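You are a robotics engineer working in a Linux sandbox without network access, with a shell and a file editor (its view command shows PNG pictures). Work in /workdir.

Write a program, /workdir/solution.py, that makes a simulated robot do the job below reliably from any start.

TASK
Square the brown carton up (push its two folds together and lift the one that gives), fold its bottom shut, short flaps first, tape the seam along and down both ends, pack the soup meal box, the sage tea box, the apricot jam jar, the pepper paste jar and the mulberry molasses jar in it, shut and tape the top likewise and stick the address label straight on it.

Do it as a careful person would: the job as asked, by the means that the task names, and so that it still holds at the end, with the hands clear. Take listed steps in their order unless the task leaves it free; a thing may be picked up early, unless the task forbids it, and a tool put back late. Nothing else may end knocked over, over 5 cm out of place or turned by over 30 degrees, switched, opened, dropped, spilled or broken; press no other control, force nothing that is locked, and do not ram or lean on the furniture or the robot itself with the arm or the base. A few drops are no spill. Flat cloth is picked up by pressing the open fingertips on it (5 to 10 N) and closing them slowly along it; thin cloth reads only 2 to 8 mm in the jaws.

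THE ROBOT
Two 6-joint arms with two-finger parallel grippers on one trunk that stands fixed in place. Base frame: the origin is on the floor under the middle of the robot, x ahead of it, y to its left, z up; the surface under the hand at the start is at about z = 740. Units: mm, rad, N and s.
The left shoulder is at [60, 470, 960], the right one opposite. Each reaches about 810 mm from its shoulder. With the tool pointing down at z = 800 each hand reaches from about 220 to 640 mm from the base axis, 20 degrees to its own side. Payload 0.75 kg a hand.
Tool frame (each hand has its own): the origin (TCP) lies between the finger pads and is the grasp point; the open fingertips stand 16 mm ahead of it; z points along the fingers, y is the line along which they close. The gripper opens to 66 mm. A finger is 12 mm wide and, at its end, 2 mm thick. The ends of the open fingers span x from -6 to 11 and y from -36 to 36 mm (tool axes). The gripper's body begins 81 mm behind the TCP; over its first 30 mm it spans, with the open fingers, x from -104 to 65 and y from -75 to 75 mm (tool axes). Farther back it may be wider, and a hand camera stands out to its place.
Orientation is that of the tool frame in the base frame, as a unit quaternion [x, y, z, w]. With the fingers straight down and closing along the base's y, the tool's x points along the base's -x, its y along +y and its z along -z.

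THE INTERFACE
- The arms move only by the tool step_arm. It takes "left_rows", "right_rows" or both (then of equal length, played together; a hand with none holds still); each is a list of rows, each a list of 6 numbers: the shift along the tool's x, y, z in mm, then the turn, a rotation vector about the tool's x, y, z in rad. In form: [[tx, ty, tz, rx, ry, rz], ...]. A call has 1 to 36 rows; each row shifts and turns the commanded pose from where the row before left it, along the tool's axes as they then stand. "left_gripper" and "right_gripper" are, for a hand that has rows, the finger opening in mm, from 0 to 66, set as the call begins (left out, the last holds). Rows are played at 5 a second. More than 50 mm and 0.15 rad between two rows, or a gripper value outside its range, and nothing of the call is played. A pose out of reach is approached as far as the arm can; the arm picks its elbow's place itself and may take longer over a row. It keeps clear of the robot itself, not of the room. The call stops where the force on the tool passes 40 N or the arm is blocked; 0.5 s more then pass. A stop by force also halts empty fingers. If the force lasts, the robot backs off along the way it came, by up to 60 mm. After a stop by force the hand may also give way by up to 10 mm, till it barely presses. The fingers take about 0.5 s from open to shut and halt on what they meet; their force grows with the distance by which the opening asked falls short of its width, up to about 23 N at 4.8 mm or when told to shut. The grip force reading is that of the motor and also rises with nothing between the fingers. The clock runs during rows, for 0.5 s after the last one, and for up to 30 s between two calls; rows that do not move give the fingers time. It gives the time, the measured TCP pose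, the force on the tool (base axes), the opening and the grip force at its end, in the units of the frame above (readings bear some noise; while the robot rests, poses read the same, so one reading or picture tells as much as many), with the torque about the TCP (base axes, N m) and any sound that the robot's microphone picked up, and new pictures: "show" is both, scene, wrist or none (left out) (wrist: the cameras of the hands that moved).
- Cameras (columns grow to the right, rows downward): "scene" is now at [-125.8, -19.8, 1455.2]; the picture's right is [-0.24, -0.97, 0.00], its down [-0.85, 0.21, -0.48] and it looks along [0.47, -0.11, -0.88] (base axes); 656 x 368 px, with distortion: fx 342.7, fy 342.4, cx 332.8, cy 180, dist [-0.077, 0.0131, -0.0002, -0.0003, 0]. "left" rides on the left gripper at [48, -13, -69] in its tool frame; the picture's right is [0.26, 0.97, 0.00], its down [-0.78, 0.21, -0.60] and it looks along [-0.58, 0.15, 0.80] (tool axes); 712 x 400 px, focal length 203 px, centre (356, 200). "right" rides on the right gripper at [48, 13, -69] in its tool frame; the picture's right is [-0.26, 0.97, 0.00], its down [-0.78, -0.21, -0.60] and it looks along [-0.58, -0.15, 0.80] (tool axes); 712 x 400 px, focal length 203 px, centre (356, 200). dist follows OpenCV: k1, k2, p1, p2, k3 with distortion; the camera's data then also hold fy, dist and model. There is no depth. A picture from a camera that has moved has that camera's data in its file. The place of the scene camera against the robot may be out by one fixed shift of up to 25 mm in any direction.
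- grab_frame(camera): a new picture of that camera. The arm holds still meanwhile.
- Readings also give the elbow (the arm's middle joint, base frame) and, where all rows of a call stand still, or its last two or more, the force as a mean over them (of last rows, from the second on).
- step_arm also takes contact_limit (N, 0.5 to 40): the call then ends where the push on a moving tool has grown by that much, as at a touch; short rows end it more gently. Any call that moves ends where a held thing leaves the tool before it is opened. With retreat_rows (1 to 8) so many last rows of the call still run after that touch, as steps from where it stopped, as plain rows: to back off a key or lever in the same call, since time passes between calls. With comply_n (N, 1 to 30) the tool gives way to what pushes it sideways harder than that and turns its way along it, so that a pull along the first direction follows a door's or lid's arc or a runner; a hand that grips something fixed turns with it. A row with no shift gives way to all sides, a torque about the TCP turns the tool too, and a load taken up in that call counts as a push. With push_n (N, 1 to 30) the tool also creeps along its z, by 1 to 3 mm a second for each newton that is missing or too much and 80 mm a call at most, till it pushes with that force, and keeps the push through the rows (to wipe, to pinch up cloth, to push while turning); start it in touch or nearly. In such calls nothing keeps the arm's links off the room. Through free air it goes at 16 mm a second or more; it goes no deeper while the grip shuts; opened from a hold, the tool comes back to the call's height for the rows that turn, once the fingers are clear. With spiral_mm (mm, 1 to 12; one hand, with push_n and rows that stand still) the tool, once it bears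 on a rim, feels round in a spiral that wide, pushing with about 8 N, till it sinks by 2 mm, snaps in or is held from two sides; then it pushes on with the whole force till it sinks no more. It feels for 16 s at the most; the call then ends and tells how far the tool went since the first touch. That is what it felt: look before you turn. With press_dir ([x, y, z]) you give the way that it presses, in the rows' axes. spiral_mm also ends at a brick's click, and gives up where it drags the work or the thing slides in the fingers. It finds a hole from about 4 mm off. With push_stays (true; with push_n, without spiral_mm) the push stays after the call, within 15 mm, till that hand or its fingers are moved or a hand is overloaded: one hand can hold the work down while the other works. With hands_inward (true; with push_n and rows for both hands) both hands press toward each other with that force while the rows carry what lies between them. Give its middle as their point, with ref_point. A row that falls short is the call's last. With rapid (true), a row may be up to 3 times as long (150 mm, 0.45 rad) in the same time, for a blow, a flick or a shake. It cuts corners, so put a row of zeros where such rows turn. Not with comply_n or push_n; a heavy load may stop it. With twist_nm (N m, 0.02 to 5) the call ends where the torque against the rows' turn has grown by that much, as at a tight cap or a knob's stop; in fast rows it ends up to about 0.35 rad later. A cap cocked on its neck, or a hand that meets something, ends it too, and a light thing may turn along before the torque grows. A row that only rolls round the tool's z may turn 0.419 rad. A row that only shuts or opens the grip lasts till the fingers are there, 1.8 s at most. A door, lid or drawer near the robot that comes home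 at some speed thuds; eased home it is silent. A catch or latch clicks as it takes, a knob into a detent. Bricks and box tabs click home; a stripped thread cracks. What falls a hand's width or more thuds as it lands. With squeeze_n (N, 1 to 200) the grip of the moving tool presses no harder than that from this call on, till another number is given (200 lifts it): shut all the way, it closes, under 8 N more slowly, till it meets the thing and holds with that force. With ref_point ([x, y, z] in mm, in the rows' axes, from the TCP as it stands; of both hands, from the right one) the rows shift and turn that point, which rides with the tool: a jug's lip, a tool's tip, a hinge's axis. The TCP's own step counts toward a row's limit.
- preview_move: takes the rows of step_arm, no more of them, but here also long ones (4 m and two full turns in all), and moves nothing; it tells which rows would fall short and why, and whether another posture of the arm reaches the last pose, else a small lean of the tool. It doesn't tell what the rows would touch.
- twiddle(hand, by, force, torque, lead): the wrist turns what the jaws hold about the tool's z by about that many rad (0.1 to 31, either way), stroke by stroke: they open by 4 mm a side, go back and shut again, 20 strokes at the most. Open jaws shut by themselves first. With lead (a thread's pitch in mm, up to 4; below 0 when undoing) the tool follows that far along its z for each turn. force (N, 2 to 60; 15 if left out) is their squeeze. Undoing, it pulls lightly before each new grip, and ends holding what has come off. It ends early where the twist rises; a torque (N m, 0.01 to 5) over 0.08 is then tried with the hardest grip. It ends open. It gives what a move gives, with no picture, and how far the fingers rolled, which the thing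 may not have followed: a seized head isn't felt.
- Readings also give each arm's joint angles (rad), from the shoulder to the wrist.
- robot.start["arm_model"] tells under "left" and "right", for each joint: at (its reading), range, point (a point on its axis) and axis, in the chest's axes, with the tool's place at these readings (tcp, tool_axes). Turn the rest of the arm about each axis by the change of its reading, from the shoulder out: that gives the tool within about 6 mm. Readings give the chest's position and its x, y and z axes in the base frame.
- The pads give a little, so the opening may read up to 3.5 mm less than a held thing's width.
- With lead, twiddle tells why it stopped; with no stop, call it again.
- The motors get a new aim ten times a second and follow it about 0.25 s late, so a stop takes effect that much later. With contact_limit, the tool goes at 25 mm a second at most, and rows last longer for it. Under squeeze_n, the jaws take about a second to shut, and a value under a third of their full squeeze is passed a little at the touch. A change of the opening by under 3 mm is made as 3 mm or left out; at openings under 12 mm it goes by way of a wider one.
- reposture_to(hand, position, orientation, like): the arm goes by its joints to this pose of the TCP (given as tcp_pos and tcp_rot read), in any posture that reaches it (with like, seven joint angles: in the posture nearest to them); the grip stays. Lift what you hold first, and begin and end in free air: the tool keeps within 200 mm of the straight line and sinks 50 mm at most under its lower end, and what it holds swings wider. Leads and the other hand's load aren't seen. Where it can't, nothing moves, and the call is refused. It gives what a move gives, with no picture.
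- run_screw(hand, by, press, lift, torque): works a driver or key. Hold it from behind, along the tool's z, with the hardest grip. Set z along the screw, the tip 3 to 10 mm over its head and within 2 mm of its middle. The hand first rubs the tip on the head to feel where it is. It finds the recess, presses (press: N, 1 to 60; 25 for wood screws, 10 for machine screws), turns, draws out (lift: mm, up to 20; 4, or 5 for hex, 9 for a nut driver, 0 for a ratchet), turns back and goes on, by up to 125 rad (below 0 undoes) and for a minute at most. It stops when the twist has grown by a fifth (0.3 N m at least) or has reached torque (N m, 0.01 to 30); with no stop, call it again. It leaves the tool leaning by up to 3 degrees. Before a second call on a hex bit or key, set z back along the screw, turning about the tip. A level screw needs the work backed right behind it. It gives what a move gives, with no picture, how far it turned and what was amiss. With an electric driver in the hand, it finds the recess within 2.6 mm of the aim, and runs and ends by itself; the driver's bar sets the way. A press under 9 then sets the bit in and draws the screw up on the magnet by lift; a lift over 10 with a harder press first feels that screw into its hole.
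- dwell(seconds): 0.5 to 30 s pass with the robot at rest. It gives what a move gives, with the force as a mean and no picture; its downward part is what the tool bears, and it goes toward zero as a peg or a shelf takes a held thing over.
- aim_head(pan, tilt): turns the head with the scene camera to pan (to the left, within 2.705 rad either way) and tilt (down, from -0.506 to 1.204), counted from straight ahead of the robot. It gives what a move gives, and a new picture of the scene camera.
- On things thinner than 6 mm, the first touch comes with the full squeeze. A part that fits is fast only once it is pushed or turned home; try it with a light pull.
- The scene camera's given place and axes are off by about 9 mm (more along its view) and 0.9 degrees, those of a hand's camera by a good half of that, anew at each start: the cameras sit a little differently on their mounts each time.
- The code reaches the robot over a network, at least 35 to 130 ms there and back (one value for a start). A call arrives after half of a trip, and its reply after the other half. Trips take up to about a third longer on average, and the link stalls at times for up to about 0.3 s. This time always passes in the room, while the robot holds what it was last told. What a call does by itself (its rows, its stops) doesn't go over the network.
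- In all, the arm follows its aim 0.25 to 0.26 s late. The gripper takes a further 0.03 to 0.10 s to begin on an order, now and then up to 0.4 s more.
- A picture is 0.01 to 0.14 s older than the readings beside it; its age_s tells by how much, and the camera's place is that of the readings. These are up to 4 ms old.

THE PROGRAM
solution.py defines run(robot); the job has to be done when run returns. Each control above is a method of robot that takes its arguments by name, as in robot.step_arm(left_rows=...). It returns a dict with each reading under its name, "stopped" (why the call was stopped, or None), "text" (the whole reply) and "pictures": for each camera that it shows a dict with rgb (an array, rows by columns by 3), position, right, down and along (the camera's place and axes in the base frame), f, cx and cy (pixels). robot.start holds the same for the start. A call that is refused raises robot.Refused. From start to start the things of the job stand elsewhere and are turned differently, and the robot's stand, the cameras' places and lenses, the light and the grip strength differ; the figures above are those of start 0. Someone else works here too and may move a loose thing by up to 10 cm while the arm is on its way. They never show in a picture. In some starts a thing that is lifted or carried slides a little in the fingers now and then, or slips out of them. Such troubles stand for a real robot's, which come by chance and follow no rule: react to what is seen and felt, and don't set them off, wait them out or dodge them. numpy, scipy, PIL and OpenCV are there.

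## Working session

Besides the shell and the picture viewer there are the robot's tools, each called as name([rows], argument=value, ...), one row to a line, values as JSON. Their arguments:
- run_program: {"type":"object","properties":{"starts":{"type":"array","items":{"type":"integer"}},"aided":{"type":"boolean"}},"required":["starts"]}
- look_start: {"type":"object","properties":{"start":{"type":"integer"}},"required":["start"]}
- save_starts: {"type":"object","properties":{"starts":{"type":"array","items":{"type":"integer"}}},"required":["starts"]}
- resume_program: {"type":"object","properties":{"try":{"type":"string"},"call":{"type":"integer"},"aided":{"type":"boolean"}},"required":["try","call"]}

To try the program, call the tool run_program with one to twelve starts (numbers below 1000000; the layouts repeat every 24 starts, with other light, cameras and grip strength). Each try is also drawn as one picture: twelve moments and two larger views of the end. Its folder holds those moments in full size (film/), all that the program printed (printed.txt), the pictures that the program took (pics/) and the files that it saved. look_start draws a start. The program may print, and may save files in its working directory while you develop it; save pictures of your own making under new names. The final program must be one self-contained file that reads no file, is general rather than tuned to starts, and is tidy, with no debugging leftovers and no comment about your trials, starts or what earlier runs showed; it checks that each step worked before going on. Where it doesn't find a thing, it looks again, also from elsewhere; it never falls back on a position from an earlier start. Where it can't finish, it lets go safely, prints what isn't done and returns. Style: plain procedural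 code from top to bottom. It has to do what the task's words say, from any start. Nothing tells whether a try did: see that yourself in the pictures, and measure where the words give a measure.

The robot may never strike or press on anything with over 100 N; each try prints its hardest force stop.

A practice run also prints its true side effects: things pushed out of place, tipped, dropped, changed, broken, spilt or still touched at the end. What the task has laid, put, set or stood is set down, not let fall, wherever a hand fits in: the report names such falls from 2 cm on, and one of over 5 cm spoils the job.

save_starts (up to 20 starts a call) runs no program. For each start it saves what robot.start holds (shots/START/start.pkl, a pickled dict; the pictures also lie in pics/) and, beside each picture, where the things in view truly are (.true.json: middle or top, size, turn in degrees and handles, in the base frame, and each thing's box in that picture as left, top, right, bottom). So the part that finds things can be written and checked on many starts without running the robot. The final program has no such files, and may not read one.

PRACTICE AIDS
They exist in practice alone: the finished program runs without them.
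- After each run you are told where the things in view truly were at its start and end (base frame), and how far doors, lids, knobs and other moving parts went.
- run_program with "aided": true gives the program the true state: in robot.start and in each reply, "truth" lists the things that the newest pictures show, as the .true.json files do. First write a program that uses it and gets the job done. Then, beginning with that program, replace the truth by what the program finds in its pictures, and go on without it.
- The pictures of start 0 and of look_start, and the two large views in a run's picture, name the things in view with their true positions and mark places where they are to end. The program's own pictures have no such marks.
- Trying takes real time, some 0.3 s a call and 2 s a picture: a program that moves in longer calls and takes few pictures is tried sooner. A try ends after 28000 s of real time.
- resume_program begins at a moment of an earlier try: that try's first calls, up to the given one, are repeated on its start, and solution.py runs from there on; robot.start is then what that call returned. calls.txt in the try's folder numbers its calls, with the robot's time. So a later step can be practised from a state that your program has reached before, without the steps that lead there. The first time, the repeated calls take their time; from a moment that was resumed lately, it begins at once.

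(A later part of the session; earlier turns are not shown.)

```bash
cd /workdir; cat solution.py; wc -l dev/*.py; cat dev/mot.py
```

```text
import sys; sys.path.insert(0,'/workdir/dev')
from job import *
def run(robot):
    begin(robot)
    c,Z=topframe()
    def S(a,r): return {h:flaparc(c,Z,(0,SIDE[h]),a,r,ori(-90*SIDE[h],25)) for h in SIDE}
    up=lambda P,d:{h:(P[h][0]+V(0,0,d),P[h][1]) for h in P}
    P=up(S(25,60),70)
    repose('right',P['right']); one('left',jpath('left',P['left']))
    bothway([P],left_gripper=0,right_gripper=0,hold=2)
    bothway([S(25,58)],step=15,show='scene')
    bothway([S(a,52) for a in range(10,-51,-15)],step=10,show='scene')
    bothway([S(a,52) for a in range(-65,-96,-15)],step=10,show='scene')
    bothway([S(a,54) for a in (-70,-45,-20)]+[up(S(0,60),70)],step=15,show='scene')
    def L(a,r): return {h:flaparc(c,Z,(-SIDE[h],0),a,r,ori(-90*SIDE[h],35),SIDE[h]*15) for h in SIDE}
    bothway([up(L(22,60),60)])
    bothway([L(22,58)],step=15,show='scene')
    bothway([L(a,52) for a in range(10,-51,-15)],step=10,show='scene')
    bothway([L(a,52) for a in (-65,-80,-90)],step=10,show='scene')
    bothway([L(a,54) for a in (-70,-45,-20)]+[up(L(0,60),70)],step=15,show='scene')
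    move(left=(V(300,150,1080),ori(-40,20)),right=(V(330,-450,1080),ori(40,20)),show='scene')
  140 dev/job.py
   47 dev/kin.py
   25 dev/lay.py
  169 dev/mot.py
   21 dev/survey0.py
   33 dev/vis.py
  435 total
from kin import *
import cv2, re, pickle, glob, os, json
class W:
    dry=False; nogun=True; robot=None; last=None; n=0; cmd={}; verbose=True; truth={}; memo={}
def meas(h,r=None):
    r=r or W.last
    return V(*r[h+'_tcp_pos']), Rot.from_quat(r[h+'_tcp_rot']).as_matrix()
def joints(h): return np.delete(np.array(W.last[h+'_joint angles']),2)
def force(h): return V(*W.last[h+'_ft_force'])
def note(r):
    W.n+=1
    if 'time_s' in r: W.last=r
    for t in r.get('truth') or []: W.truth[t['name']]=t
    for c,p in (r.get('pictures') or {}).items():
        os.makedirs('im',exist_ok=True)
        cv2.imwrite(f'im/{W.n:03d}{c[0]}.png',p['rgb'][:,:,::-1])
        d={k:(v.tolist() if hasattr(v,'tolist') else v) for k,v in p.items() if k!='rgb'}
        json.dump(d,open(f'im/{W.n:03d}{c[0]}.json','w'))
        json.dump(dict(truth=r.get('truth'),read={k:v for k,v in W.last.items() if k not in('pictures','truth','text','arm_model')}),open(f'im/{W.n:03d}.true','w'))
    return r
def save():
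    os.makedirs('st',exist_ok=True)
    pickle.dump(dict(n=W.n,cmd=W.cmd,truth=W.truth,memo=W.memo,t=W.last['time_s']),open(f'st/{W.n:04d}.pkl','wb'))
def begin(robot):
    W.robot=robot; W.last=robot.start; W.n=-1; note(robot.start)
    W.cmd={h:meas(h) for h in SIDE}
    if robot.start['time_s']>0:
        best=None
        for f in sorted(glob.glob('/workdir/runs/*/st/*.pkl'),reverse=True):
            s=pickle.load(open(f,'rb'))
            if abs(s['t']-robot.start['time_s'])<0.26 and all(np.linalg.norm(s['cmd'][h][0]-meas(h)[0])<60 for h in SIDE): best=s; print('resumed from',f); break
        if best: W.n=best['n']; W.cmd=best['cmd']; W.truth=best['truth']; W.memo=best['memo']; note(robot.start); W.n-=1
def between(a,b,t):
    return a[0]+(b[0]-a[0])*t, a[1]@Rot.from_rotvec(Rot.from_matrix(a[1].T@b[1]).as_rotvec()*t).as_matrix()
def gap(a,b): return np.linalg.norm(a[0]-b[0]), np.linalg.norm(Rot.from_matrix(a[1].T@b[1]).as_rotvec())
def row(a,b): return [float(x) for x in np.r_[a[1].T@(b[0]-a[0]),Rot.from_matrix(a[1].T@b[1]).as_rotvec()]]
def tsum(r=None):
    out=[]
    for t in (r or W.last).get('truth') or []:
        n=t['name'].replace('brown carton','C')
        if 'moves' in t: out.append(n[2:].replace('bottom flap','B').replace('top flap','T').replace(' ','')+'=%d'%t['now'])
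        elif n=='C': out.append('C%s y%d t%d'%([int(x) for x in t['centre']],t['yaw'],t['tilt']))
        elif 'gun' in n: out.append('gun%s y%d t%d'%([int(x) for x in t['centre']],t['yaw'],t['tilt']))
    return ' '.join(sorted(o for o in out if not o.endswith('=0') and not (o.startswith('gun') and W.nogun)))
def move(left=None,right=None,step=40,astep=0.13,hold=0,tag='',**kw):
    """left/right: a pose or a list of poses (equal length if both)"""
    ways={h:([w] if isinstance(w,tuple) else list(w)) for h,w in (('left',left),('right',right)) if w is not None}
    path={h:[W.cmd[h]] for h in ways}
    for k in range(max(len(w) for w in ways.values())):
        ends={h:(V(*w[min(k,len(w)-1)][0]),w[min(k,len(w)-1)][1]) for h,w in ways.items()}
        n=int(max(1,*[np.ceil(max(g[0]/step,g[1]/astep)-1e-6) for g in [gap(path[h][-1],ends[h]) for h in ways]]))
        for h in ways:
            a=path[h][-1]; path[h]+=[between(a,ends[h],(i+1)/n) for i in range(n)]
    for h in ways:
        path[h]+=[path[h][-1]]*hold
        q=joints(h); worst=9
        for P in path[h]:
            q2=ik(h,*P,near=q); worst=min(worst,margin(q2)); q=q if q2 is None else q2
        if worst<0.02: raise RuntimeError('reach %s %.2f %s'%(h,worst,[None if (q:=ik(h,*P)) is None else q.round(2).tolist() for P in path[h][::max(1,len(path[h])//4)]]))
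    N=len(next(iter(path.values())))-1
    show=kw.pop('show',None)
    for i in range(0,N,36):
        j=min(N,i+36)
        a={h+'_rows':[row(path[h][k],path[h][k+1]) for k in range(i,j)] for h in ways}
        if show and j==N: a['show']=show
        r=note(W.robot.step_arm(**a,**kw))
        for h in ways: W.cmd[h]=path[h][j]
        odd=[l for l in r['text'].split('\n') if l.split(':')[0].split('_')[0] not in ('left','right','time','chest position','chest axes','head pan, tilt') and 'joints allow' not in l]
        if W.verbose:
            s=''
            for h in ways:
                p,R=meas(h); s+=' %s %s e%s %s F%s w%.0f'%(h[0],p.round().astype(int),(p-W.cmd[h][0]).round().astype(int),np.degrees(Rot.from_matrix(R@W.cmd[h][1].T).as_rotvec()).round().astype(int),force(h).round().astype(int),r[h+'_gripper_width'])
            print('#%d %s%s'%(W.n,tag,s),*[o.replace('the force on the tool changed by as much as was asked; the commanded pose now lies on the row','').replace("'s line, as far along as the tool got",'touch') for o in odd],tsum() if r['pictures'] else '')
        if r['stopped'] and "on the row's line" in r['text']:
            k=i+int(re.search(r'in row (\d+)',r['text']).group(1))
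            for h in ways:
                a,b=path[h][k-1],path[h][k]; d=b[0]-a[0]
                t=(meas(h)[0]-a[0]).dot(d)/d.dot(d) if d.dot(d)>1e-6 else 1
                W.cmd[h]=(a[0]+d*t,between(a,b,np.clip(t,0,1))[1])
        elif r['stopped'] or 'push_n' in kw or 'comply_n' in kw:
            for h in ways: W.cmd[h]=meas(h)
        save()
        if r['stopped']: break
    return r
def one(h,way,**kw):
    if 'grip' in kw: kw[h+'_gripper']=kw.pop('grip')
    return move(**{h:way},**kw)
def shift(h,d,**kw): return one(h,(W.cmd[h][0]+V(*d),W.cmd[h][1]),**kw)
def grip(h,w,hold=3,**kw): return one(h,W.cmd[h],grip=w,hold=hold,**kw)
def snap(c='scene'):
    r=note(W.robot.grab_frame(camera=c)); save(); print('#%d snap %s'%(W.n,c),tsum(r)); return r['pictures'][c]
def head(pan,tilt):
    r=note(W.robot.aim_head(pan=pan,tilt=tilt)); save(); print('#%d head'%W.n,tsum(r)); return r['pictures']['scene']
def wait(s):
    r=note(W.robot.dwell(seconds=s)); save(); return r
def repose(h,P,like=None):
    a={} if like is None else dict(like=[float(x) for x in np.insert(like,2,0)])
    r=note(W.robot.reposture_to(hand=h,position=[float(x) for x in P[0]],orientation=[float(x) for x in Rot.from_matrix(P[1]).as_quat()],**a))
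    W.cmd[h]=(V(*P[0]),P[1]); save(); print('#%d repose'%W.n,h,meas(h)[0]-P[0],r['stopped'],joints(h).round(2).tolist()); return r
def campose(h,eye,target,up=(0,0,1)):
    """tool pose which puts the hand camera at eye, looking at target, picture upside down"""
    s=-SIDE[h]
    along=unit(V(-0.58,-0.15*s,0.80)); right=unit(V(-0.26*s,0.97,0)); right=unit(right-along*right.dot(along)); C=np.column_stack([right,np.cross(along,right),along])
    a=unit(V(*target)-V(*eye)); d=unit(V(*up)-a*a.dot(up)); Wd=np.column_stack([np.cross(d,a),d,a])
    R=Wd@C.T
    return V(*eye)-R@V(48,13*s,-69),R
def tip(p,R,t=(0,0,16)): return (V(*p)-R@V(*t),R)
def gun_truth():
    """gun frame at the roller's centre, in the tool, from the truth"""
    t=W.truth['red tape gun']; p,R=meas('right')
    hc=R.T@(V(*t['handles'][0])-p); d=unit(R.T@(V(*t['centre'])-V(*t['handles'][0])))
    y=V(0,1,0); z=unit(np.cross(d,y)); n=np.cross(z,d); a=np.arctan2(17,90.7)
    x=d*np.cos(a)-n*np.sin(a); G=np.column_stack([x,np.cross(z,x),z])
    return hc+G@V(232,-33.5,0),G
def gunpose(roller,lean,yaw=0):
    o,G=W.memo['gun']
    Gw=rz(np.radians(yaw))@rx(np.radians(lean))@np.column_stack([V(0,0,-1),V(0,1,0),V(1,0,0)])
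    R=Gw@G.T
    return V(*roller)-R@o,R
def roller():
    p,R=meas('right'); return p+R@W.memo['gun'][0]
def T(n): return W.truth[n]
def C(n): return V(*W.truth[n]['centre'])
def settle(h,P,tol=1.5,n=3,**kw):
    """go to P and work off the arm's lag"""
    one(h,P,**kw)
    for i in range(n):
        e=P[0]-meas(h)[0]
        if np.abs(e).max()<tol: break
        one(h,(W.cmd[h][0]+e,P[1]))
def reachori(h,p,yaw,least=0):
    """the most upright tool at p with closing axis across yaw, leaning away from the shoulder"""
    out=unit((p-shoulder(h))*V(1,1,0))
    for lean in range(least,70,2):
        R=Rot.from_rotvec(np.cross(V(0,0,-1),out)*np.radians(lean)).as_matrix()@ori(yaw)
        if np.linalg.norm(p-R[:,2]*HAND-shoulder(h))<585: return R
def squeeze_ori(h,beta,phi,flip=False):
    """fingers toward the carton's end wall (beta off the vertical), turned about y by phi; camera on the low side"""
    s=SIDE[h]
    R=ori(-90*s,beta,180 if flip else 0)
    return ry(-np.radians(phi))@R

def cframe():
    t=T('brown carton'); return V(*t['centre']),rz(np.radians(t['yaw']+90))
def turned(P,o,R): return o+R@(P[0]-o),R@P[1]
def touch(h,d,limit=6,step=2.5):
    """go along d till the tool meets something; it should come from a move in the same direction"""
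    r=shift(h,d,step=step,contact_limit=limit)
    return bool(r['stopped'])
def jpath(h,P,n=24):
    """poses on the way to P with the wrist turned joint by joint and the TCP on a straight line"""
    a=W.cmd[h]; q0=ik(h,*a,near=joints(h)); q1=ik(h,*P)
    if q1 is None: raise RuntimeError('jpath: out of reach %s %.0f'%(P[0],np.linalg.norm(P[0]-P[1][:,2]*HAND-shoulder(h))))
    out=[]
    for t in np.linspace(0,1,n+1)[1:]:
        p,R=fk(h,q0+(q1-q0)*t); out.append((p,R))
    out[-1]=P
    return out

def natural(h,p,pitch,roll=0):
    """tool in the arm's own plane"""
    d=V(*p)-shoulder(h); return ori(np.degrees(np.arctan2(d[1],d[0])),pitch,roll)
STIFF=V(85,230,190,45,120,20)
def pressed(h,P,F,at=None):
    """command that makes the tool, standing at P, exert F (at the world point at)"""
    q=ik(h,*P,near=joints(h))
    if q is None: raise RuntimeError('pressed: out of reach %s'%P[0])
    M=np.zeros(3) if at is None else np.cross((V(*at)-P[0])/1000,F)
    return fk(h,q+jac(h,q).T@np.r_[F,M]/STIFF)
```

```bash
cd /workdir; cat dev/kin.py dev/job.py dev/vis.py; cat dry.py; cat m z
```

```text
import numpy as np
from scipy.spatial.transform import Rotation as Rot
np.set_printoptions(precision=1, suppress=True, linewidth=200)
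SIDE={'left':1,'right':-1}
UPPER,FORE,HAND,CRANK=305.9,300.0,199.7,0.1974
LIM=np.array([[-3.054,3.054],[-1.815,1.2217],[0.035,3.106],[-3.054,3.054],[-1.832,2.199],[-3.054,3.054]])
def V(*a): return np.array(a,float)
def unit(v): v=np.asarray(v,float); return v/np.linalg.norm(v)
def rx(a): c,s=np.cos(a),np.sin(a); return np.array([[1,0,0],[0,c,-s],[0,s,c]])
def ry(a): c,s=np.cos(a),np.sin(a); return np.array([[c,0,s],[0,1,0],[-s,0,c]])
def rz(a): c,s=np.cos(a),np.sin(a); return np.array([[c,-s,0],[s,c,0],[0,0,1]])
def shoulder(h): return V(60,470*SIDE[h],960)
def fk(h,q,full=False):
    s=-SIDE[h]
    A=rz(s*q[0]); e=shoulder(h)+A@ry(q[1]+CRANK)@V(0,0,UPPER)
    B=A@ry(q[1]+q[2]); w=e+B@V(0,0,FORE)
    R=B@rz(s*q[3])@ry(q[4])@rz(s*q[5])
    p=w+R[:,2]*HAND
    return (p,R,e,w) if full else (p,R)
def ik(h,p,R,near=None):
    s=-SIDE[h]
    w=p-R[:,2]*HAND-shoulder(h); d=np.linalg.norm(w)
    if d>UPPER+FORE-1 or d<60: return None
    az=np.arctan2(w[1],w[0])
    up=np.arctan2(np.hypot(w[0],w[1]),w[2])-np.arccos((UPPER**2+d*d-FORE**2)/(2*UPPER*d))
    bend=np.pi-np.arccos((UPPER**2+FORE**2-d*d)/(2*UPPER*FORE))
    q2=up-CRANK; q3=bend+CRANK
    M=(rz(az)@ry(q2+q3)).T@R
    b=np.arccos(np.clip(M[2,2],-1,1)); a=np.arctan2(M[1,2],M[0,2]); c=np.arctan2(M[2,1],-M[2,0])
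    wrap=lambda x:(x+np.pi)%(2*np.pi)-np.pi
    sols=[V(s*az,q2,q3,s*a,b,s*c),V(s*az,q2,q3,s*wrap(a+np.pi),-b,s*wrap(c+np.pi))]
    if near is None: return sols[0]
    return min(sols,key=lambda q:np.abs(q-near).sum())
def margin(q):
    return -1 if q is None else min((q-LIM[:,0]).min(),(LIM[:,1]-q).min())
def aim(z,x):
    z=unit(z); x=unit(x-np.dot(x,z)*z); return np.column_stack([x,np.cross(z,x),z])
DOWN=np.array([[-1,0,0],[0,1,0],[0,0,-1.]])
def ori(yaw=0,pitch=0,roll=0):
    """yaw about vertical; pitch: fingers lean out along yaw; roll about the tool z"""
    return rz(np.radians(yaw))@ry(-np.radians(pitch))@DOWN@rz(np.radians(roll))
def jac(h,q):
    p,R=fk(h,q); J=np.zeros((6,6))
    for i in range(6):
        d=np.zeros(6); d[i]=1e-5; p2,R2=fk(h,q+d)
        J[:3,i]=(p2-p)/1e-5/1000; J[3:,i]=Rot.from_matrix(R2@R.T).as_rotvec()/1e-5
    return J
from mot import *
def shiftgood(n,to,z,fix=(0,0),yaw=None):
    c=C(n); p=V(c[0],c[1],z)
    if yaw is None: yaw=-60 if 'jar' in n else (T(n)['yaw']+90+150)%180-150
    R=reachori('left',p+V(0,0,60),yaw)
    one('left',[(p+V(0,0,110),R),(p+V(0,0,60),R)],grip=66)
    e=meas('left')[0]-W.cmd['left'][0]
    shift('left',[-e[0]+fix[0],-e[1]+fix[1],-25],step=10,show='wrist')
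    shift('left',[0,0,-35],step=12,show='wrist')
    grip('left',0,hold=4)
    shift('left',[0,0,90],step=25)
    q=V(*to,z+2)
    one('left',[(q+V(0,0,90),R),(q+V(0,0,20),R)])
    one('left',(q-V(0,0,3),R),step=8)
    grip('left',66)
    shift('left',[0,0,100])
def drag(to):
    c,Z=cframe(); R=ori(90,0); p=c+Z@V(0,-60,0); d=V(*to,c[2])-c
    one('right',[tip([*p[:2],900],R),tip([*p[:2],766],R)],grip=66)
    touch('right',V(0,0,-35)); shift('right',[0,0,-4])
    shift('right',d,step=12)
    shift('right',[0,0,100],show='scene')
def theta():
    for t in W.last['truth']:
        if t['name'] in('brown carton left wall','brown carton right wall'): return t['now']
    for t in W.last['truth']:
        if t['name']=='brown carton back wall': return 180-t['now']
def square(slide=60):
    c,Z=cframe(); c[2]=740
    RL=Z@ori(-90,37,-90); RR=Z@ori(90,36)
    L=c+Z@V(-14,110,0); Rr=c+Z@V(-6,-260,0)
    move(left=tip(L+V(0,25,90),RL),right=tip(Rr+V(0,-25,90),RR),left_gripper=0,right_gripper=46)
    move(left=tip(L+V(0,14,18),RL),right=tip(Rr+V(0,-22,18),RR),step=15)
    touch('left',V(0,0,-35)),touch('right',V(0,0,-35))
    move(left=(W.cmd['left'][0]+Z@V(-6,-22,-3),RL),right=(W.cmd['right'][0]+Z@V(0,26,0),RR),step=5)
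    z0=meas('right')[0][2]
    shift('right',[0,0,26],step=6)
    shift('right',Z@V(0,20,0),step=4,show='scene')
    p=meas('right')[0]; p0=V(W.cmd['right'][0][0],p[1]-3,z0); od=W.cmd['right'][0][1]-p[1]; l0=W.cmd['left'][0]
    def at(a,o=0,dz=0,s=0):
        t=np.radians(a); return p0+Z@V(0,150*(1-np.cos(t))+o-s*slide,150*np.sin(t)-5+dz),RR
    one('right',[at(20,od*0.7),at(35,od*0.4)],step=8,show='scene')
    move(right=[at(50,6,0,.2),at(65,3,0,.5),at(75,2,0,.8),at(83,2,-2,1)],left=[(l0+Z@V(4,-s*slide,2),RL) for s in(.2,.5,.8,1)],step=8,show='both')
    shift('left',Z@V(0,25,8),step=8); shift('left',Z@V(-20,110,110),show='scene')
    one('right',at(90,3,-2,1),step=5,show='both')
    top=V(W.cmd['right'][0][0],*meas('right')[0][1:])
    def over(a,dz=0):
        t=np.radians(a); return top+Z@V(0,-150*np.cos(t)+3,150*(np.sin(t)-1)+dz),RR
    one('right',[over(100,-4),over(110,-4),over(117,-4)],step=5,show='both')
    wait(10)
    one('right',[over(105,3),over(90,6)],step=5,show='scene')
    shift('right',Z@V(0,-50,30),show='scene')
    wait(3); snap()
def cstate():
    """centre and frame of the carton from the truth"""
    l,r=C('brown carton left wall'),C('brown carton right wall')
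    return (l+r)/2,unit(l-r)
def sq_pose(h,c,Z,beta,phi,half):
    R=Z@squeeze_ori(h,beta,phi,True)
    return tip(c+Z@V(0,SIDE[h]*half,0),R)
def both(c,Z,beta,phi,half): return {h:sq_pose(h,c,Z,beta,phi,half) for h in SIDE}
def bothway(lst,**kw): return move(left=[p['left'] for p in lst],right=[p['right'] for p in lst],**kw)
def cz(z=917):
    c,y=cstate(); c[2]=z
    return c,rz(np.radians((T('brown carton')['yaw']+90+90)%180-90))
def takegun(p0=15,p1=35):
    t=T('red tape gun'); G=rz(np.radians(10)); p=V(*t['handles'][0])+G@V(8,0,0); R=ori(10,p0)
    one('right',jpath('right',(p+V(0,0,170),R)),grip=66)
    one('right',(p+V(0,0,30),R))
    e=meas('right')[0]-W.cmd['right'][0]; p=p-e*V(1,1,0)
    one('right',(p-V(0,0,3),R),step=10)
    grip('right',0,hold=5)
    L=235
    one('right',[(p+G@V(L*(1-np.cos(t)),0,L*np.sin(t)+2),ori(10,p0+(p1-p0)*t/(np.pi/2))) for t in np.radians(np.arange(5,96,5))],step=15)
    shift('right',[0,0,150],step=20)
def sidehold(c,Z,along,across,z,yaw=-20,pitch=55): return tip(c+Z@V(across,along,z),Z@ori(yaw,pitch))
def cz(z=917):
    t=T('brown carton inside'); c=V(*t['top']); c[2]=z
    return c,rz(np.radians((t['yaw']+90+90)%180-90))
class Gun:
    def __init__(s,flip,z=917):
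        s.c,s.Z=cz(z); s.k=1 if flip else -1; s.yaw=np.degrees(np.arctan2(s.Z[1,0],s.Z[0,0]))+180*flip
    def at(s,u,z,lean,x=0): return gunpose(s.c+s.Z@V(x,s.k*u,z),lean,s.yaw)
    def go(s,*p,step=5,astep=.04,**k):
        v=W.verbose; W.verbose=False
        r=one('right',[s.at(*a) for a in p],step=step,astep=astep,**k); W.verbose=v
        o=s.Z.T@(roller()-s.c)
        print('#%d'%W.n,p[-1],'roller u%.0f z%.0f x%.0f'%(s.k*o[1],o[2],o[0]),'F',(s.Z.T@force('right')).round(),'T%.2f'%(s.Z.T@W.last['right_ft_torque'])[0],s.true() if r['pictures'] else '','w%.1f'%r['right_gripper_width'],[l for l in r['text'].split('\n') if 'heard' in l],r['stopped'] or '',tsum().split(' back')[0] if r['pictures'] else '')
        return r
    def true(s):
        if not any(t['name']=='red tape gun' for t in W.last['truth']): return ''
        o,G=gun_truth(); p,R=meas('right'); o=s.Z.T@(p+R@o-s.c); a=(s.Z.T@R@G)[:,0]
        return 'TRUE u%.0f z%.0f x%.0f lean%.0f side%.0f'%(s.k*o[1],o[2],o[0],np.degrees(np.arctan2(-s.k*a[1],-a[2])),np.degrees(a[0]))
def putgun(home,p0=15,p1=35):
    G=rz(np.radians(10)); p=V(*home)+G@V(8,0,0); L=235
    arc=[(p+G@V(L*(1-np.cos(t)),0,L*np.sin(t)+2),ori(10,p0+(p1-p0)*t/(np.pi/2))) for t in np.radians(np.arange(90,-1,-5))]
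    one('right',[(arc[0][0]+V(0,0,110),arc[0][1]),(arc[0][0]+V(0,0,30),arc[0][1])],step=25,astep=.06,show='scene')
    one('right',arc[2:10],step=12,show='scene')
    one('right',arc[10:],step=12,show='scene')
    grip('right',66); shift('right',[0,0,120],show='scene')
def flip_pose(h,c,Z,beta,phi,half,roll0=0):
    s=SIDE[h]
    R=Z@ry(np.radians(phi))@ori(-90*s,90,roll0)
    R=Rot.from_rotvec(Z@V(1,0,0)*s*np.radians(90-beta)).as_matrix()@R
    return tip(c+Z@V(0,s*half,0),R)
def rollover(xe=400,ye=-190):
    c,Z=cz(888); G=c+Z@V(-48,0,0); y0=np.arctan2(Z[1,0],Z[0,0])
    def P(G,psi,F,half=113.5,yaw=y0,b=84):
        Y=rz(yaw); return {h:pressed(h,flip_pose(h,G,Y,b,35+psi,half,0),Y@V(0,-SIDE[h]*F,0)) for h in SIDE}
    for h in SIDE: one(h,jpath(h,P(G+V(0,0,130),0,0,170,b=60)[h]),grip=36)
    bothway([P(G,0,0,145)],step=20)
    bothway([P(G,0,0),P(G,0,12)],step=5,show='scene')
    way=[]
    for psi in range(0,91,10):
        t=np.radians(psi); k=np.sin(t)
        way.append(P(V(*(G[:2]*(1-k)+V(xe,ye)*k),740+25+148*np.cos(t)+126*np.sin(t)),psi,12,yaw=y0*(1-k)))
    bothway(way[:5],step=10,astep=.07,show='scene'); bothway(way[5:],step=10,astep=.07,show='scene')
    E=V(xe,ye,860)
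    bothway([P(E,90,12,yaw=0)],step=6,show='scene')
    bothway([P(E,90,0,yaw=0),P(E,90,0,150,yaw=0)],step=6)
    bothway([P(E+V(0,0,140),90,0,190,yaw=0,b=60)],show='scene')
def standup(H,Z,to,zh):
    def at(H,Z,a,back=35):
        R=Z@ry(np.radians(a))@ori(10,90,-90); return H-R[:,2]*back,R
    one('right',jpath('right',at(H+V(0,0,80),Z,25,140)),grip=66)
    one('right',at(H,Z,25,115))
    one('right',at(H,Z,25,35),step=15,show='scene')
    grip('right',0,hold=4,show='scene')
    I=np.eye(3); E=V(to[0]+77,to[1],zh)
    one('right',[at(H+V(20,0,40),Z,35),at(V(E[0]-70,E[1],970),I,55),at(V(E[0]-25,E[1],max(960,zh+75)),I,80),at(E+V(0,0,50),I,96)],step=15,show='scene')
    one('right',[at(E+V(0,0,20),I,96),at(E+V(0,0,-2),I,92)],step=6,show='scene')
    grip('right',66)
    shift('right',[0,-20,90],show='scene')
def topframe():
    c,y=cstate(); c[2]=841; y=y*np.sign(y[1])
    return c,rz(np.arctan2(-y[0],y[1]))
def flaparc(c,Z,side,a,r,R,along=0):
    """side: unit vector from the middle to the wall; a: the flap's angle inward from upright"""
    n=V(*side,0); t=np.radians(a); half=112 if side[1] else 77
    return tip(c+Z@(n*(half-r*np.sin(t))+V(0,0,r*np.cos(t)-(3 if side[1] else 0))+V(abs(n[1]),abs(n[0]),0)*along),Z@R)
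import numpy as np, cv2, json
from kin import *
def load(f):
    c=json.load(open(f[:-4]+'.json')); c={k:(np.array(v,float) if isinstance(v,list) else v) for k,v in c.items()}
    c['rgb']=cv2.imread(f)[:,:,::-1].copy(); return c
def axes(c): return np.column_stack([c['right'],c['down'],c['along']])
def proj(c,P):
    Q=(np.asarray(P,float)-c['position'])@axes(c); x=Q[...,0]/Q[...,2]; y=Q[...,1]/Q[...,2]
    if 'dist' in c:
        k1,k2,p1,p2,k3=c['dist'][:5]; r=x*x+y*y; g=1+r*(k1+r*(k2+r*k3))
        x,y=x*g+2*p1*x*y+p2*(r+2*x*x), y*g+p1*(r+2*y*y)+2*p2*x*y
    return np.stack([c['f']*x+c['cx'],c.get('fy',c['f'])*y+c['cy']],-1)
def ray(c,uv):
    uv=np.asarray(uv,float); x0=(uv[...,0]-c['cx'])/c['f']; y0=(uv[...,1]-c['cy'])/c.get('fy',c['f']); x,y=x0,y0
    if 'dist' in c:
        k1,k2,p1,p2,k3=c['dist'][:5]
        for _ in range(12):
            r=x*x+y*y; g=1+r*(k1+r*(k2+r*k3))
            x,y=(x0-2*p1*x*y-p2*(r+2*x*x))/g,(y0-p1*(r+2*y*y)-2*p2*x*y)/g
    return np.stack([x,y,np.ones_like(x)],-1)@axes(c).T
def onz(c,uv,z):
    d=ray(c,uv); return c['position']+d*((z-c['position'][2])/d[...,2])[...,None]
def rect(c,o,ex,ey,xr,yr,res=0.5,grid=20):
    X,Y=np.meshgrid(np.arange(xr[0],xr[1],res),np.arange(yr[1],yr[0],-res))
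    uv=proj(c,V(*o)+X[...,None]*V(*ex)+Y[...,None]*V(*ey)).astype(np.float32)
    im=cv2.remap(c['rgb'],uv[...,0]-0.5,uv[...,1]-0.5,cv2.INTER_CUBIC)[:,:,::-1].copy()
    if grid:
        for x in range(int(np.ceil(xr[0]/grid))*grid,int(xr[1]),grid):
            for y in range(int(np.ceil(yr[0]/grid))*grid,int(yr[1]),grid):
                cv2.circle(im,(int((x-xr[0])/res),int((yr[1]-y)/res)),1,(255,255,0),-1)
            if x%(2*grid)==0: cv2.putText(im,str(x),(int((x-xr[0])/res)-8,12),0,0.35,(255,255,0),1)
        for y in range(int(np.ceil(yr[0]/grid))*grid,int(yr[1]),grid): cv2.putText(im,str(y),(0,int((yr[1]-y)/res)+4),0,0.35,(255,255,0),1)
    return im
"""dry.py RUN N : kinematic dry run of solution.py from the saved state N of a run"""
import sys,glob,pickle,os,json; sys.path.insert(0,'/workdir/dev'); sys.path.insert(0,'/workdir')
import mot; from mot import *
run=glob.glob('/workdir/runs/%s*'%sys.argv[1])[0]; n=int(sys.argv[2])
st=pickle.load(open(run+'/st/%04d.pkl'%n,'rb'))
tr=sorted(f for f in glob.glob(run+'/im/*.true') if int(os.path.basename(f)[:3])<=n)[-1]
last=json.load(open(tr))['read']
class Fake:
    def __init__(s):
        s.P=dict(st['cmd']); s.q={h:np.delete(np.array(last[h+'_joint angles']),2) for h in SIDE}; s.start=s.read(); s.start['time_s']=st['t']
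    def read(s):
        r=dict(time_s=1,text='',stopped=None,pictures={},truth=list(st['truth'].values()))
        for h in SIDE:
            q=ik(h,*s.P[h],near=s.q[h]); s.q[h]=s.q[h] if q is None else q
            r.update({h+'_tcp_pos':s.P[h][0].tolist(),h+'_tcp_rot':Rot.from_matrix(s.P[h][1]).as_quat().tolist(),h+'_ft_force':[0,0,0],h+'_ft_torque':[0,0,0],h+'_gripper_width':0,h+'_joint angles':np.insert(s.q[h],2,0).tolist()})
        return r
    def step_arm(s,**k):
        for h in SIDE:
            for w in k.get(h+'_rows',[]):
                p,R=s.P[h]; s.P[h]=(p+R@V(*w[:3]),R@Rot.from_rotvec(w[3:]).as_matrix())
                q=ik(h,*s.P[h],near=s.q[h]); s.q[h]=s.q[h] if q is None else q
        return s.read()
    def grab_frame(s,camera): r=s.read(); r['pictures']={camera:dict(rgb=np.zeros((4,4,3),np.uint8))}; return r
    def aim_head(s,**k): return s.grab_frame('scene')
    def dwell(s,**k): return s.read()
    def reposture_to(s,hand,position,orientation,**k):
        s.P[hand]=(V(*position),Rot.from_quat(orientation).as_matrix()); s.q[hand]=ik(hand,*s.P[hand]); return s.read()
os.makedirs('/workdir/tmp/dry',exist_ok=True); os.chdir('/workdir/tmp/dry')
W.dry=True
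import io,contextlib,solution
with contextlib.redirect_stdout(io.StringIO()) as o:
    try: solution.run(Fake()); err='dry run ok'
    except Exception as e:
        import traceback; err=traceback.format_exc().split('\n'); err='\n'.join([l for l in err if 'solution.py' in l]+err[-2:])
print(err)
#!/bin/bash
# m run cols scale names...
r=$(ls -d /workdir/runs/$1*|head -1); c=$2; s=$3; shift 3; f=""
for n in "$@"; do f="$f $(ls $r/im/$n.png)"; done
rm -f /workdir/tmp/m.png; python3 /workdir/mont.py /workdir/tmp/m.png $c $s $f
#!/usr/bin/env python3
# z run scale name:x,y,w,h ...  (wrist pictures are turned by 180 degrees first)
import sys,cv2,glob,numpy as np
d=glob.glob('/workdir/runs/%s*'%sys.argv[1])[0]; s=float(sys.argv[2]); ims=[]
for a in sys.argv[3:]:
    n,b=a.split(':'); x,y,w,h=map(int,b.split(','))
    im=cv2.imread(d+'/im/'+n+'.png')
    if n[-1]!='s': im=im[::-1,::-1]
    im=cv2.resize(im[y:y+h,x:x+w],None,fx=s,fy=s,interpolation=cv2.INTER_CUBIC); cv2.putText(im,n,(4,14),0,0.45,(0,255,255),1); ims.append(im)
H=max(i.shape[0] for i in ims)
cv2.imwrite('/workdir/tmp/m.png',np.hstack([np.pad(i,((0,H-i.shape[0]),(0,2),(0,0))) for i in ims]))
```

resume_program(try="072_start0", call=187, aided=true)

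```text
start 0: the program ran to its end; ended at 490 s after 13 calls; force stops 0; side effects: pc carton back top is still touched; picture: runs/073_start0/film.png
truly, at the start (base frame, mm): brown carton middle [395.0, -225.0, 742.0], turned -90.0 degrees; soup meal box middle [424.0, 32.0, 754.0], turned -46.0 degrees; brown carton inside top [350.0, -225.0, 818.0], turned -90.0 degrees; sage tea box middle [385.0, 181.0, 753.0], turned 118.0 degrees; apricot jam jar middle [268.0, 204.0, 770.0], turned 156.0 degrees; pepper paste jar middle [531.0, 94.0, 770.0], turned 77.0 degrees; mulberry molasses jar middle [290.0, 120.0, 770.0], turned -90.0 degrees; address label middle [520.0, -15.0, 815.0], turned -90.0 degrees; brown carton left bottom flap middle [310.0, -190.0, 748.0], turned to 0.0 degrees (shut 90.0, open 0.0); brown carton left wall middle [395.0, -190.0, 748.0], turned to 2.0 degrees (shut 90.0, open 0.0); brown carton front bottom flap middle [306.0, -225.0, 742.0], turned to 0.0 degrees (shut 90.0, open 0.0); brown carton left top flap middle [480.0, -190.0, 748.0], turned to 0.0 degrees (shut 90.0, open 0.0); brown carton front top flap middle [484.0, -225.0, 742.0], turned to 0.0 degrees (shut 90.0, open 0.0); label feeder middle [546.0, -15.0, 777.0], turned -90.0 degrees; brown carton back bottom flap middle [306.0, -375.0, 751.0], turned to 0.0 degrees (shut 90.0, open 0.0); brown carton back wall middle [395.0, -375.0, 751.0], turned to 178.0 degrees (shut 90.0, open 0.0)
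truly, at the end (base frame, mm): brown carton middle [396.0, 291.0, 1006.0], turned -23.0 degrees; soup meal box middle [447.0, 15.0, 754.0], turned -43.0 degrees; sage tea box middle [385.0, 181.0, 753.0], turned 118.0 degrees; apricot jam jar middle [268.0, 204.0, 770.0], turned 156.0 degrees; pepper paste jar middle [531.0, 94.0, 770.0], turned 77.0 degrees; mulberry molasses jar middle [291.0, 307.0, 770.0], turned -91.0 degrees; address label middle [520.0, -15.0, 815.0], turned -90.0 degrees; brown carton back top flap middle [350.0, 118.0, 1057.0], turned to -16.4 degrees (shut 90.0, open 0.0); brown carton back wall middle [335.0, 152.0, 977.0], turned to 92.5 degrees (shut 90.0, open 0.0); brown carton left top flap middle [260.0, 249.0, 1105.0], turned to -44.7 degrees (shut 90.0, open 0.0); brown carton left wall middle [268.0, 262.0, 1028.0], turned to 87.5 degrees (shut 90.0, open 0.0); brown carton back bottom flap middle [340.0, 201.0, 936.0], turned to 89.3 degrees (shut 90.0, open 0.0); brown carton left bottom flap middle [291.0, 263.0, 972.0], turned to 89.7 degrees (shut 90.0, open 0.0); brown carton front top flap middle [418.0, 270.0, 1089.0], turned to -9.2 degrees (shut 90.0, open 0.0); brown carton front bottom flap middle [368.0, 272.0, 952.0], turned to 90.0 degrees (shut 90.0, open 0.0); brown carton right bottom flap middle [418.0, 207.0, 924.0], turned to 89.7 degrees (shut 90.0, open 0.0)
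truly, parts that move: brown carton left bottom flap turns from 90 (shut) to 0 (open) degrees: 0 at the start, 0 to 89.9 on the way, 89.7 at the end; brown carton left wall turns from 90 (shut) to 0 (open) degrees: 2 at the start, 2 to 87.5 on the way, 87.5 at the end; brown carton front bottom flap turns from 90 (shut) to 0 (open) degrees: 0 at the start, 0 to 90.2 on the way, 90 at the end; brown carton left top flap turns from 90 (shut) to 0 (open) degrees: 0 at the start, -90.1 to 0 on the way, -44.7 at the end; brown carton front top flap turns from 90 (shut) to 0 (open) degrees: 0 at the start, -19.5 to 2.9 on the way, -9.2 at the end; brown carton back bottom flap turns from 90 (shut) to 0 (open) degrees: 0 at the start, 0 to 89.4 on the way, 89.3 at the end; brown carton back wall turns from 90 (shut) to 0 (open) degrees: 178 at the start, 92.5 to 178 on the way, 92.5 at the end; brown carton right wall turns from 90 (shut) to 0 (open) degrees: 87.5 at the start, 87.4 to 87.5 on the way, 87.5 at the end
se right [-0.4 -0.  -7.1] None [0.37, -0.1, 2.05, 0.45, 1.08, -1.37]
#127  l [350 -85 978] e[1 4 1] [0 0 1] F[-7 12 -3] w36 
#128  l [350 -87 978] e[1 3 2] [0 0 1] F[-7 13 -4] w0 r [ 343 -276  969] e[-2  0 -8] [-1  1  0] F[ 3  2 -1] w0 
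#129  l [350 -88 908] e[1 0 3] [-1  0  1] F[ 6 -8  3] w0 r [ 345 -275  906] e[1 2 1] [0 0 0] F[1 1 5] w0 C[424, -181, 793] y-91 t89 backT=1 backwall=92 frontT=-1 leftB=89 leftT=-3 leftwall=87 rightB=89 rightT=-4 rightwall=87
#130  l [342 -32 890] e[-8 -8  4] [-1  0 -1] F[  5 -11   4] w0 r [ 341 -338  888] e[-2  3  2] [0 0 0] F[2 3 5] w0 C[420, -183, 794] y-92 t91 backT=1 backwall=92 frontT=-1 leftB=89 leftT=-54 leftwall=87 rightB=89 rightT=-59 rightwall=87
#131  l [347 -21 863] e[-4 -9 15] [-2 -1  0] F[ 0 -3  6] w0 r [ 342 -349  850] e[0 4 2] [0 0 0] F[2 2 6] w0 C[421, -183, 793] y-92 t90 backT=1 backwall=92 frontT=-1 leftB=89 leftT=-90 leftwall=87 rightB=89 rightT=-101 rightwall=87
#132  l [350 -61 984] e[1 3 2] [0 0 0] F[-6 10 -3] w0 r [ 341 -305  972] e[ -3  -3 -11] [-1  2  0] F[ 0 -2 -3] w0 C[421, -183, 792] y-93 t89 backT=1 backwall=92 frontT=-1 leftB=89 leftT=-45 leftwall=87 rightB=89 rightT=-50 rightwall=87
#133  l [ 290 -156  970] e[-3  1  0] [ 1  0 -1] F[-6 12 -2] w0 r [ 396 -211  960] e[ -4  -3 -10] [-1  1  0] F[-5 -2 -1] w0 
#134  l [ 291 -159  918] e[ 0 -2 10] [-1  0  0] F[ 1 -3  2] w0 r [ 400 -209  906] e[-2 -1 -1] [0 0 0] F[1 0 2] w0 C[421, -183, 792] y-93 t89 backB=89 backT=1 backwall=92 frontB=90 frontT=-1 leftT=-45 leftwall=87 rightT=-50 rightwall=87
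#135  l [ 265 -151  891] e[34  5  3] [-1 -1  3] F[ 12 -11   2] w0 r [ 444 -198  884] e[-18  12  -4] [0 2 2] F[-16  -3   9] w0 C[427, -156, 792] y-76 t89 backB=89 backT=-22 backwall=92 frontB=90 frontT=-19 leftT=-45 leftwall=87 rightT=-50 rightwall=87
#136  l [ 273 -152  883] e[55  4 29] [-3 -2  4] F[12 -4 11] w0 r [ 456 -193  853] e[-19  16  -1] [0 2 3] F[-11   1   8] w0 C[439, -138, 794] y-66 t91 backT=-27 backwall=92 frontB=90 frontT=-18 leftT=-44 leftwall=87 rightB=89 rightT=-50 rightwall=87
#137  l [ 264 -156  985] e[-6  1  1] [ 0  0 -1] F[-6 14 -3] w0 r [ 420 -213  969] e[ -3  -4 -15] [-1  2  0] F[-1 -1 -3] w0 C[434, -160, 904] y-75 t96 backT=-17 backwall=92 frontB=90 frontT=-9 leftT=-44 leftwall=87 rightB=89 rightT=-50 rightwall=87
#138  l [ 299  147 1080] e[-1 -3  0] [ 0  0 -1] F[ 3 -5  2] w0 r [ 328 -448 1072] e[-2  2 -8] [0 2 1] F[ 0 -1 -4] w0 C[396, 290, 1006] y-23 t100 backB=89 backT=-16 backwall=92 frontB=90 frontT=-9 leftB=89 leftT=-44 leftwall=87
```

```bash
cd /workdir; ./z 073 1.6 132s:200,80,300,220 134s:200,80,300,220 135s:200,80,300,220 136s:200,80,300,220
```

```text
(no output)
```

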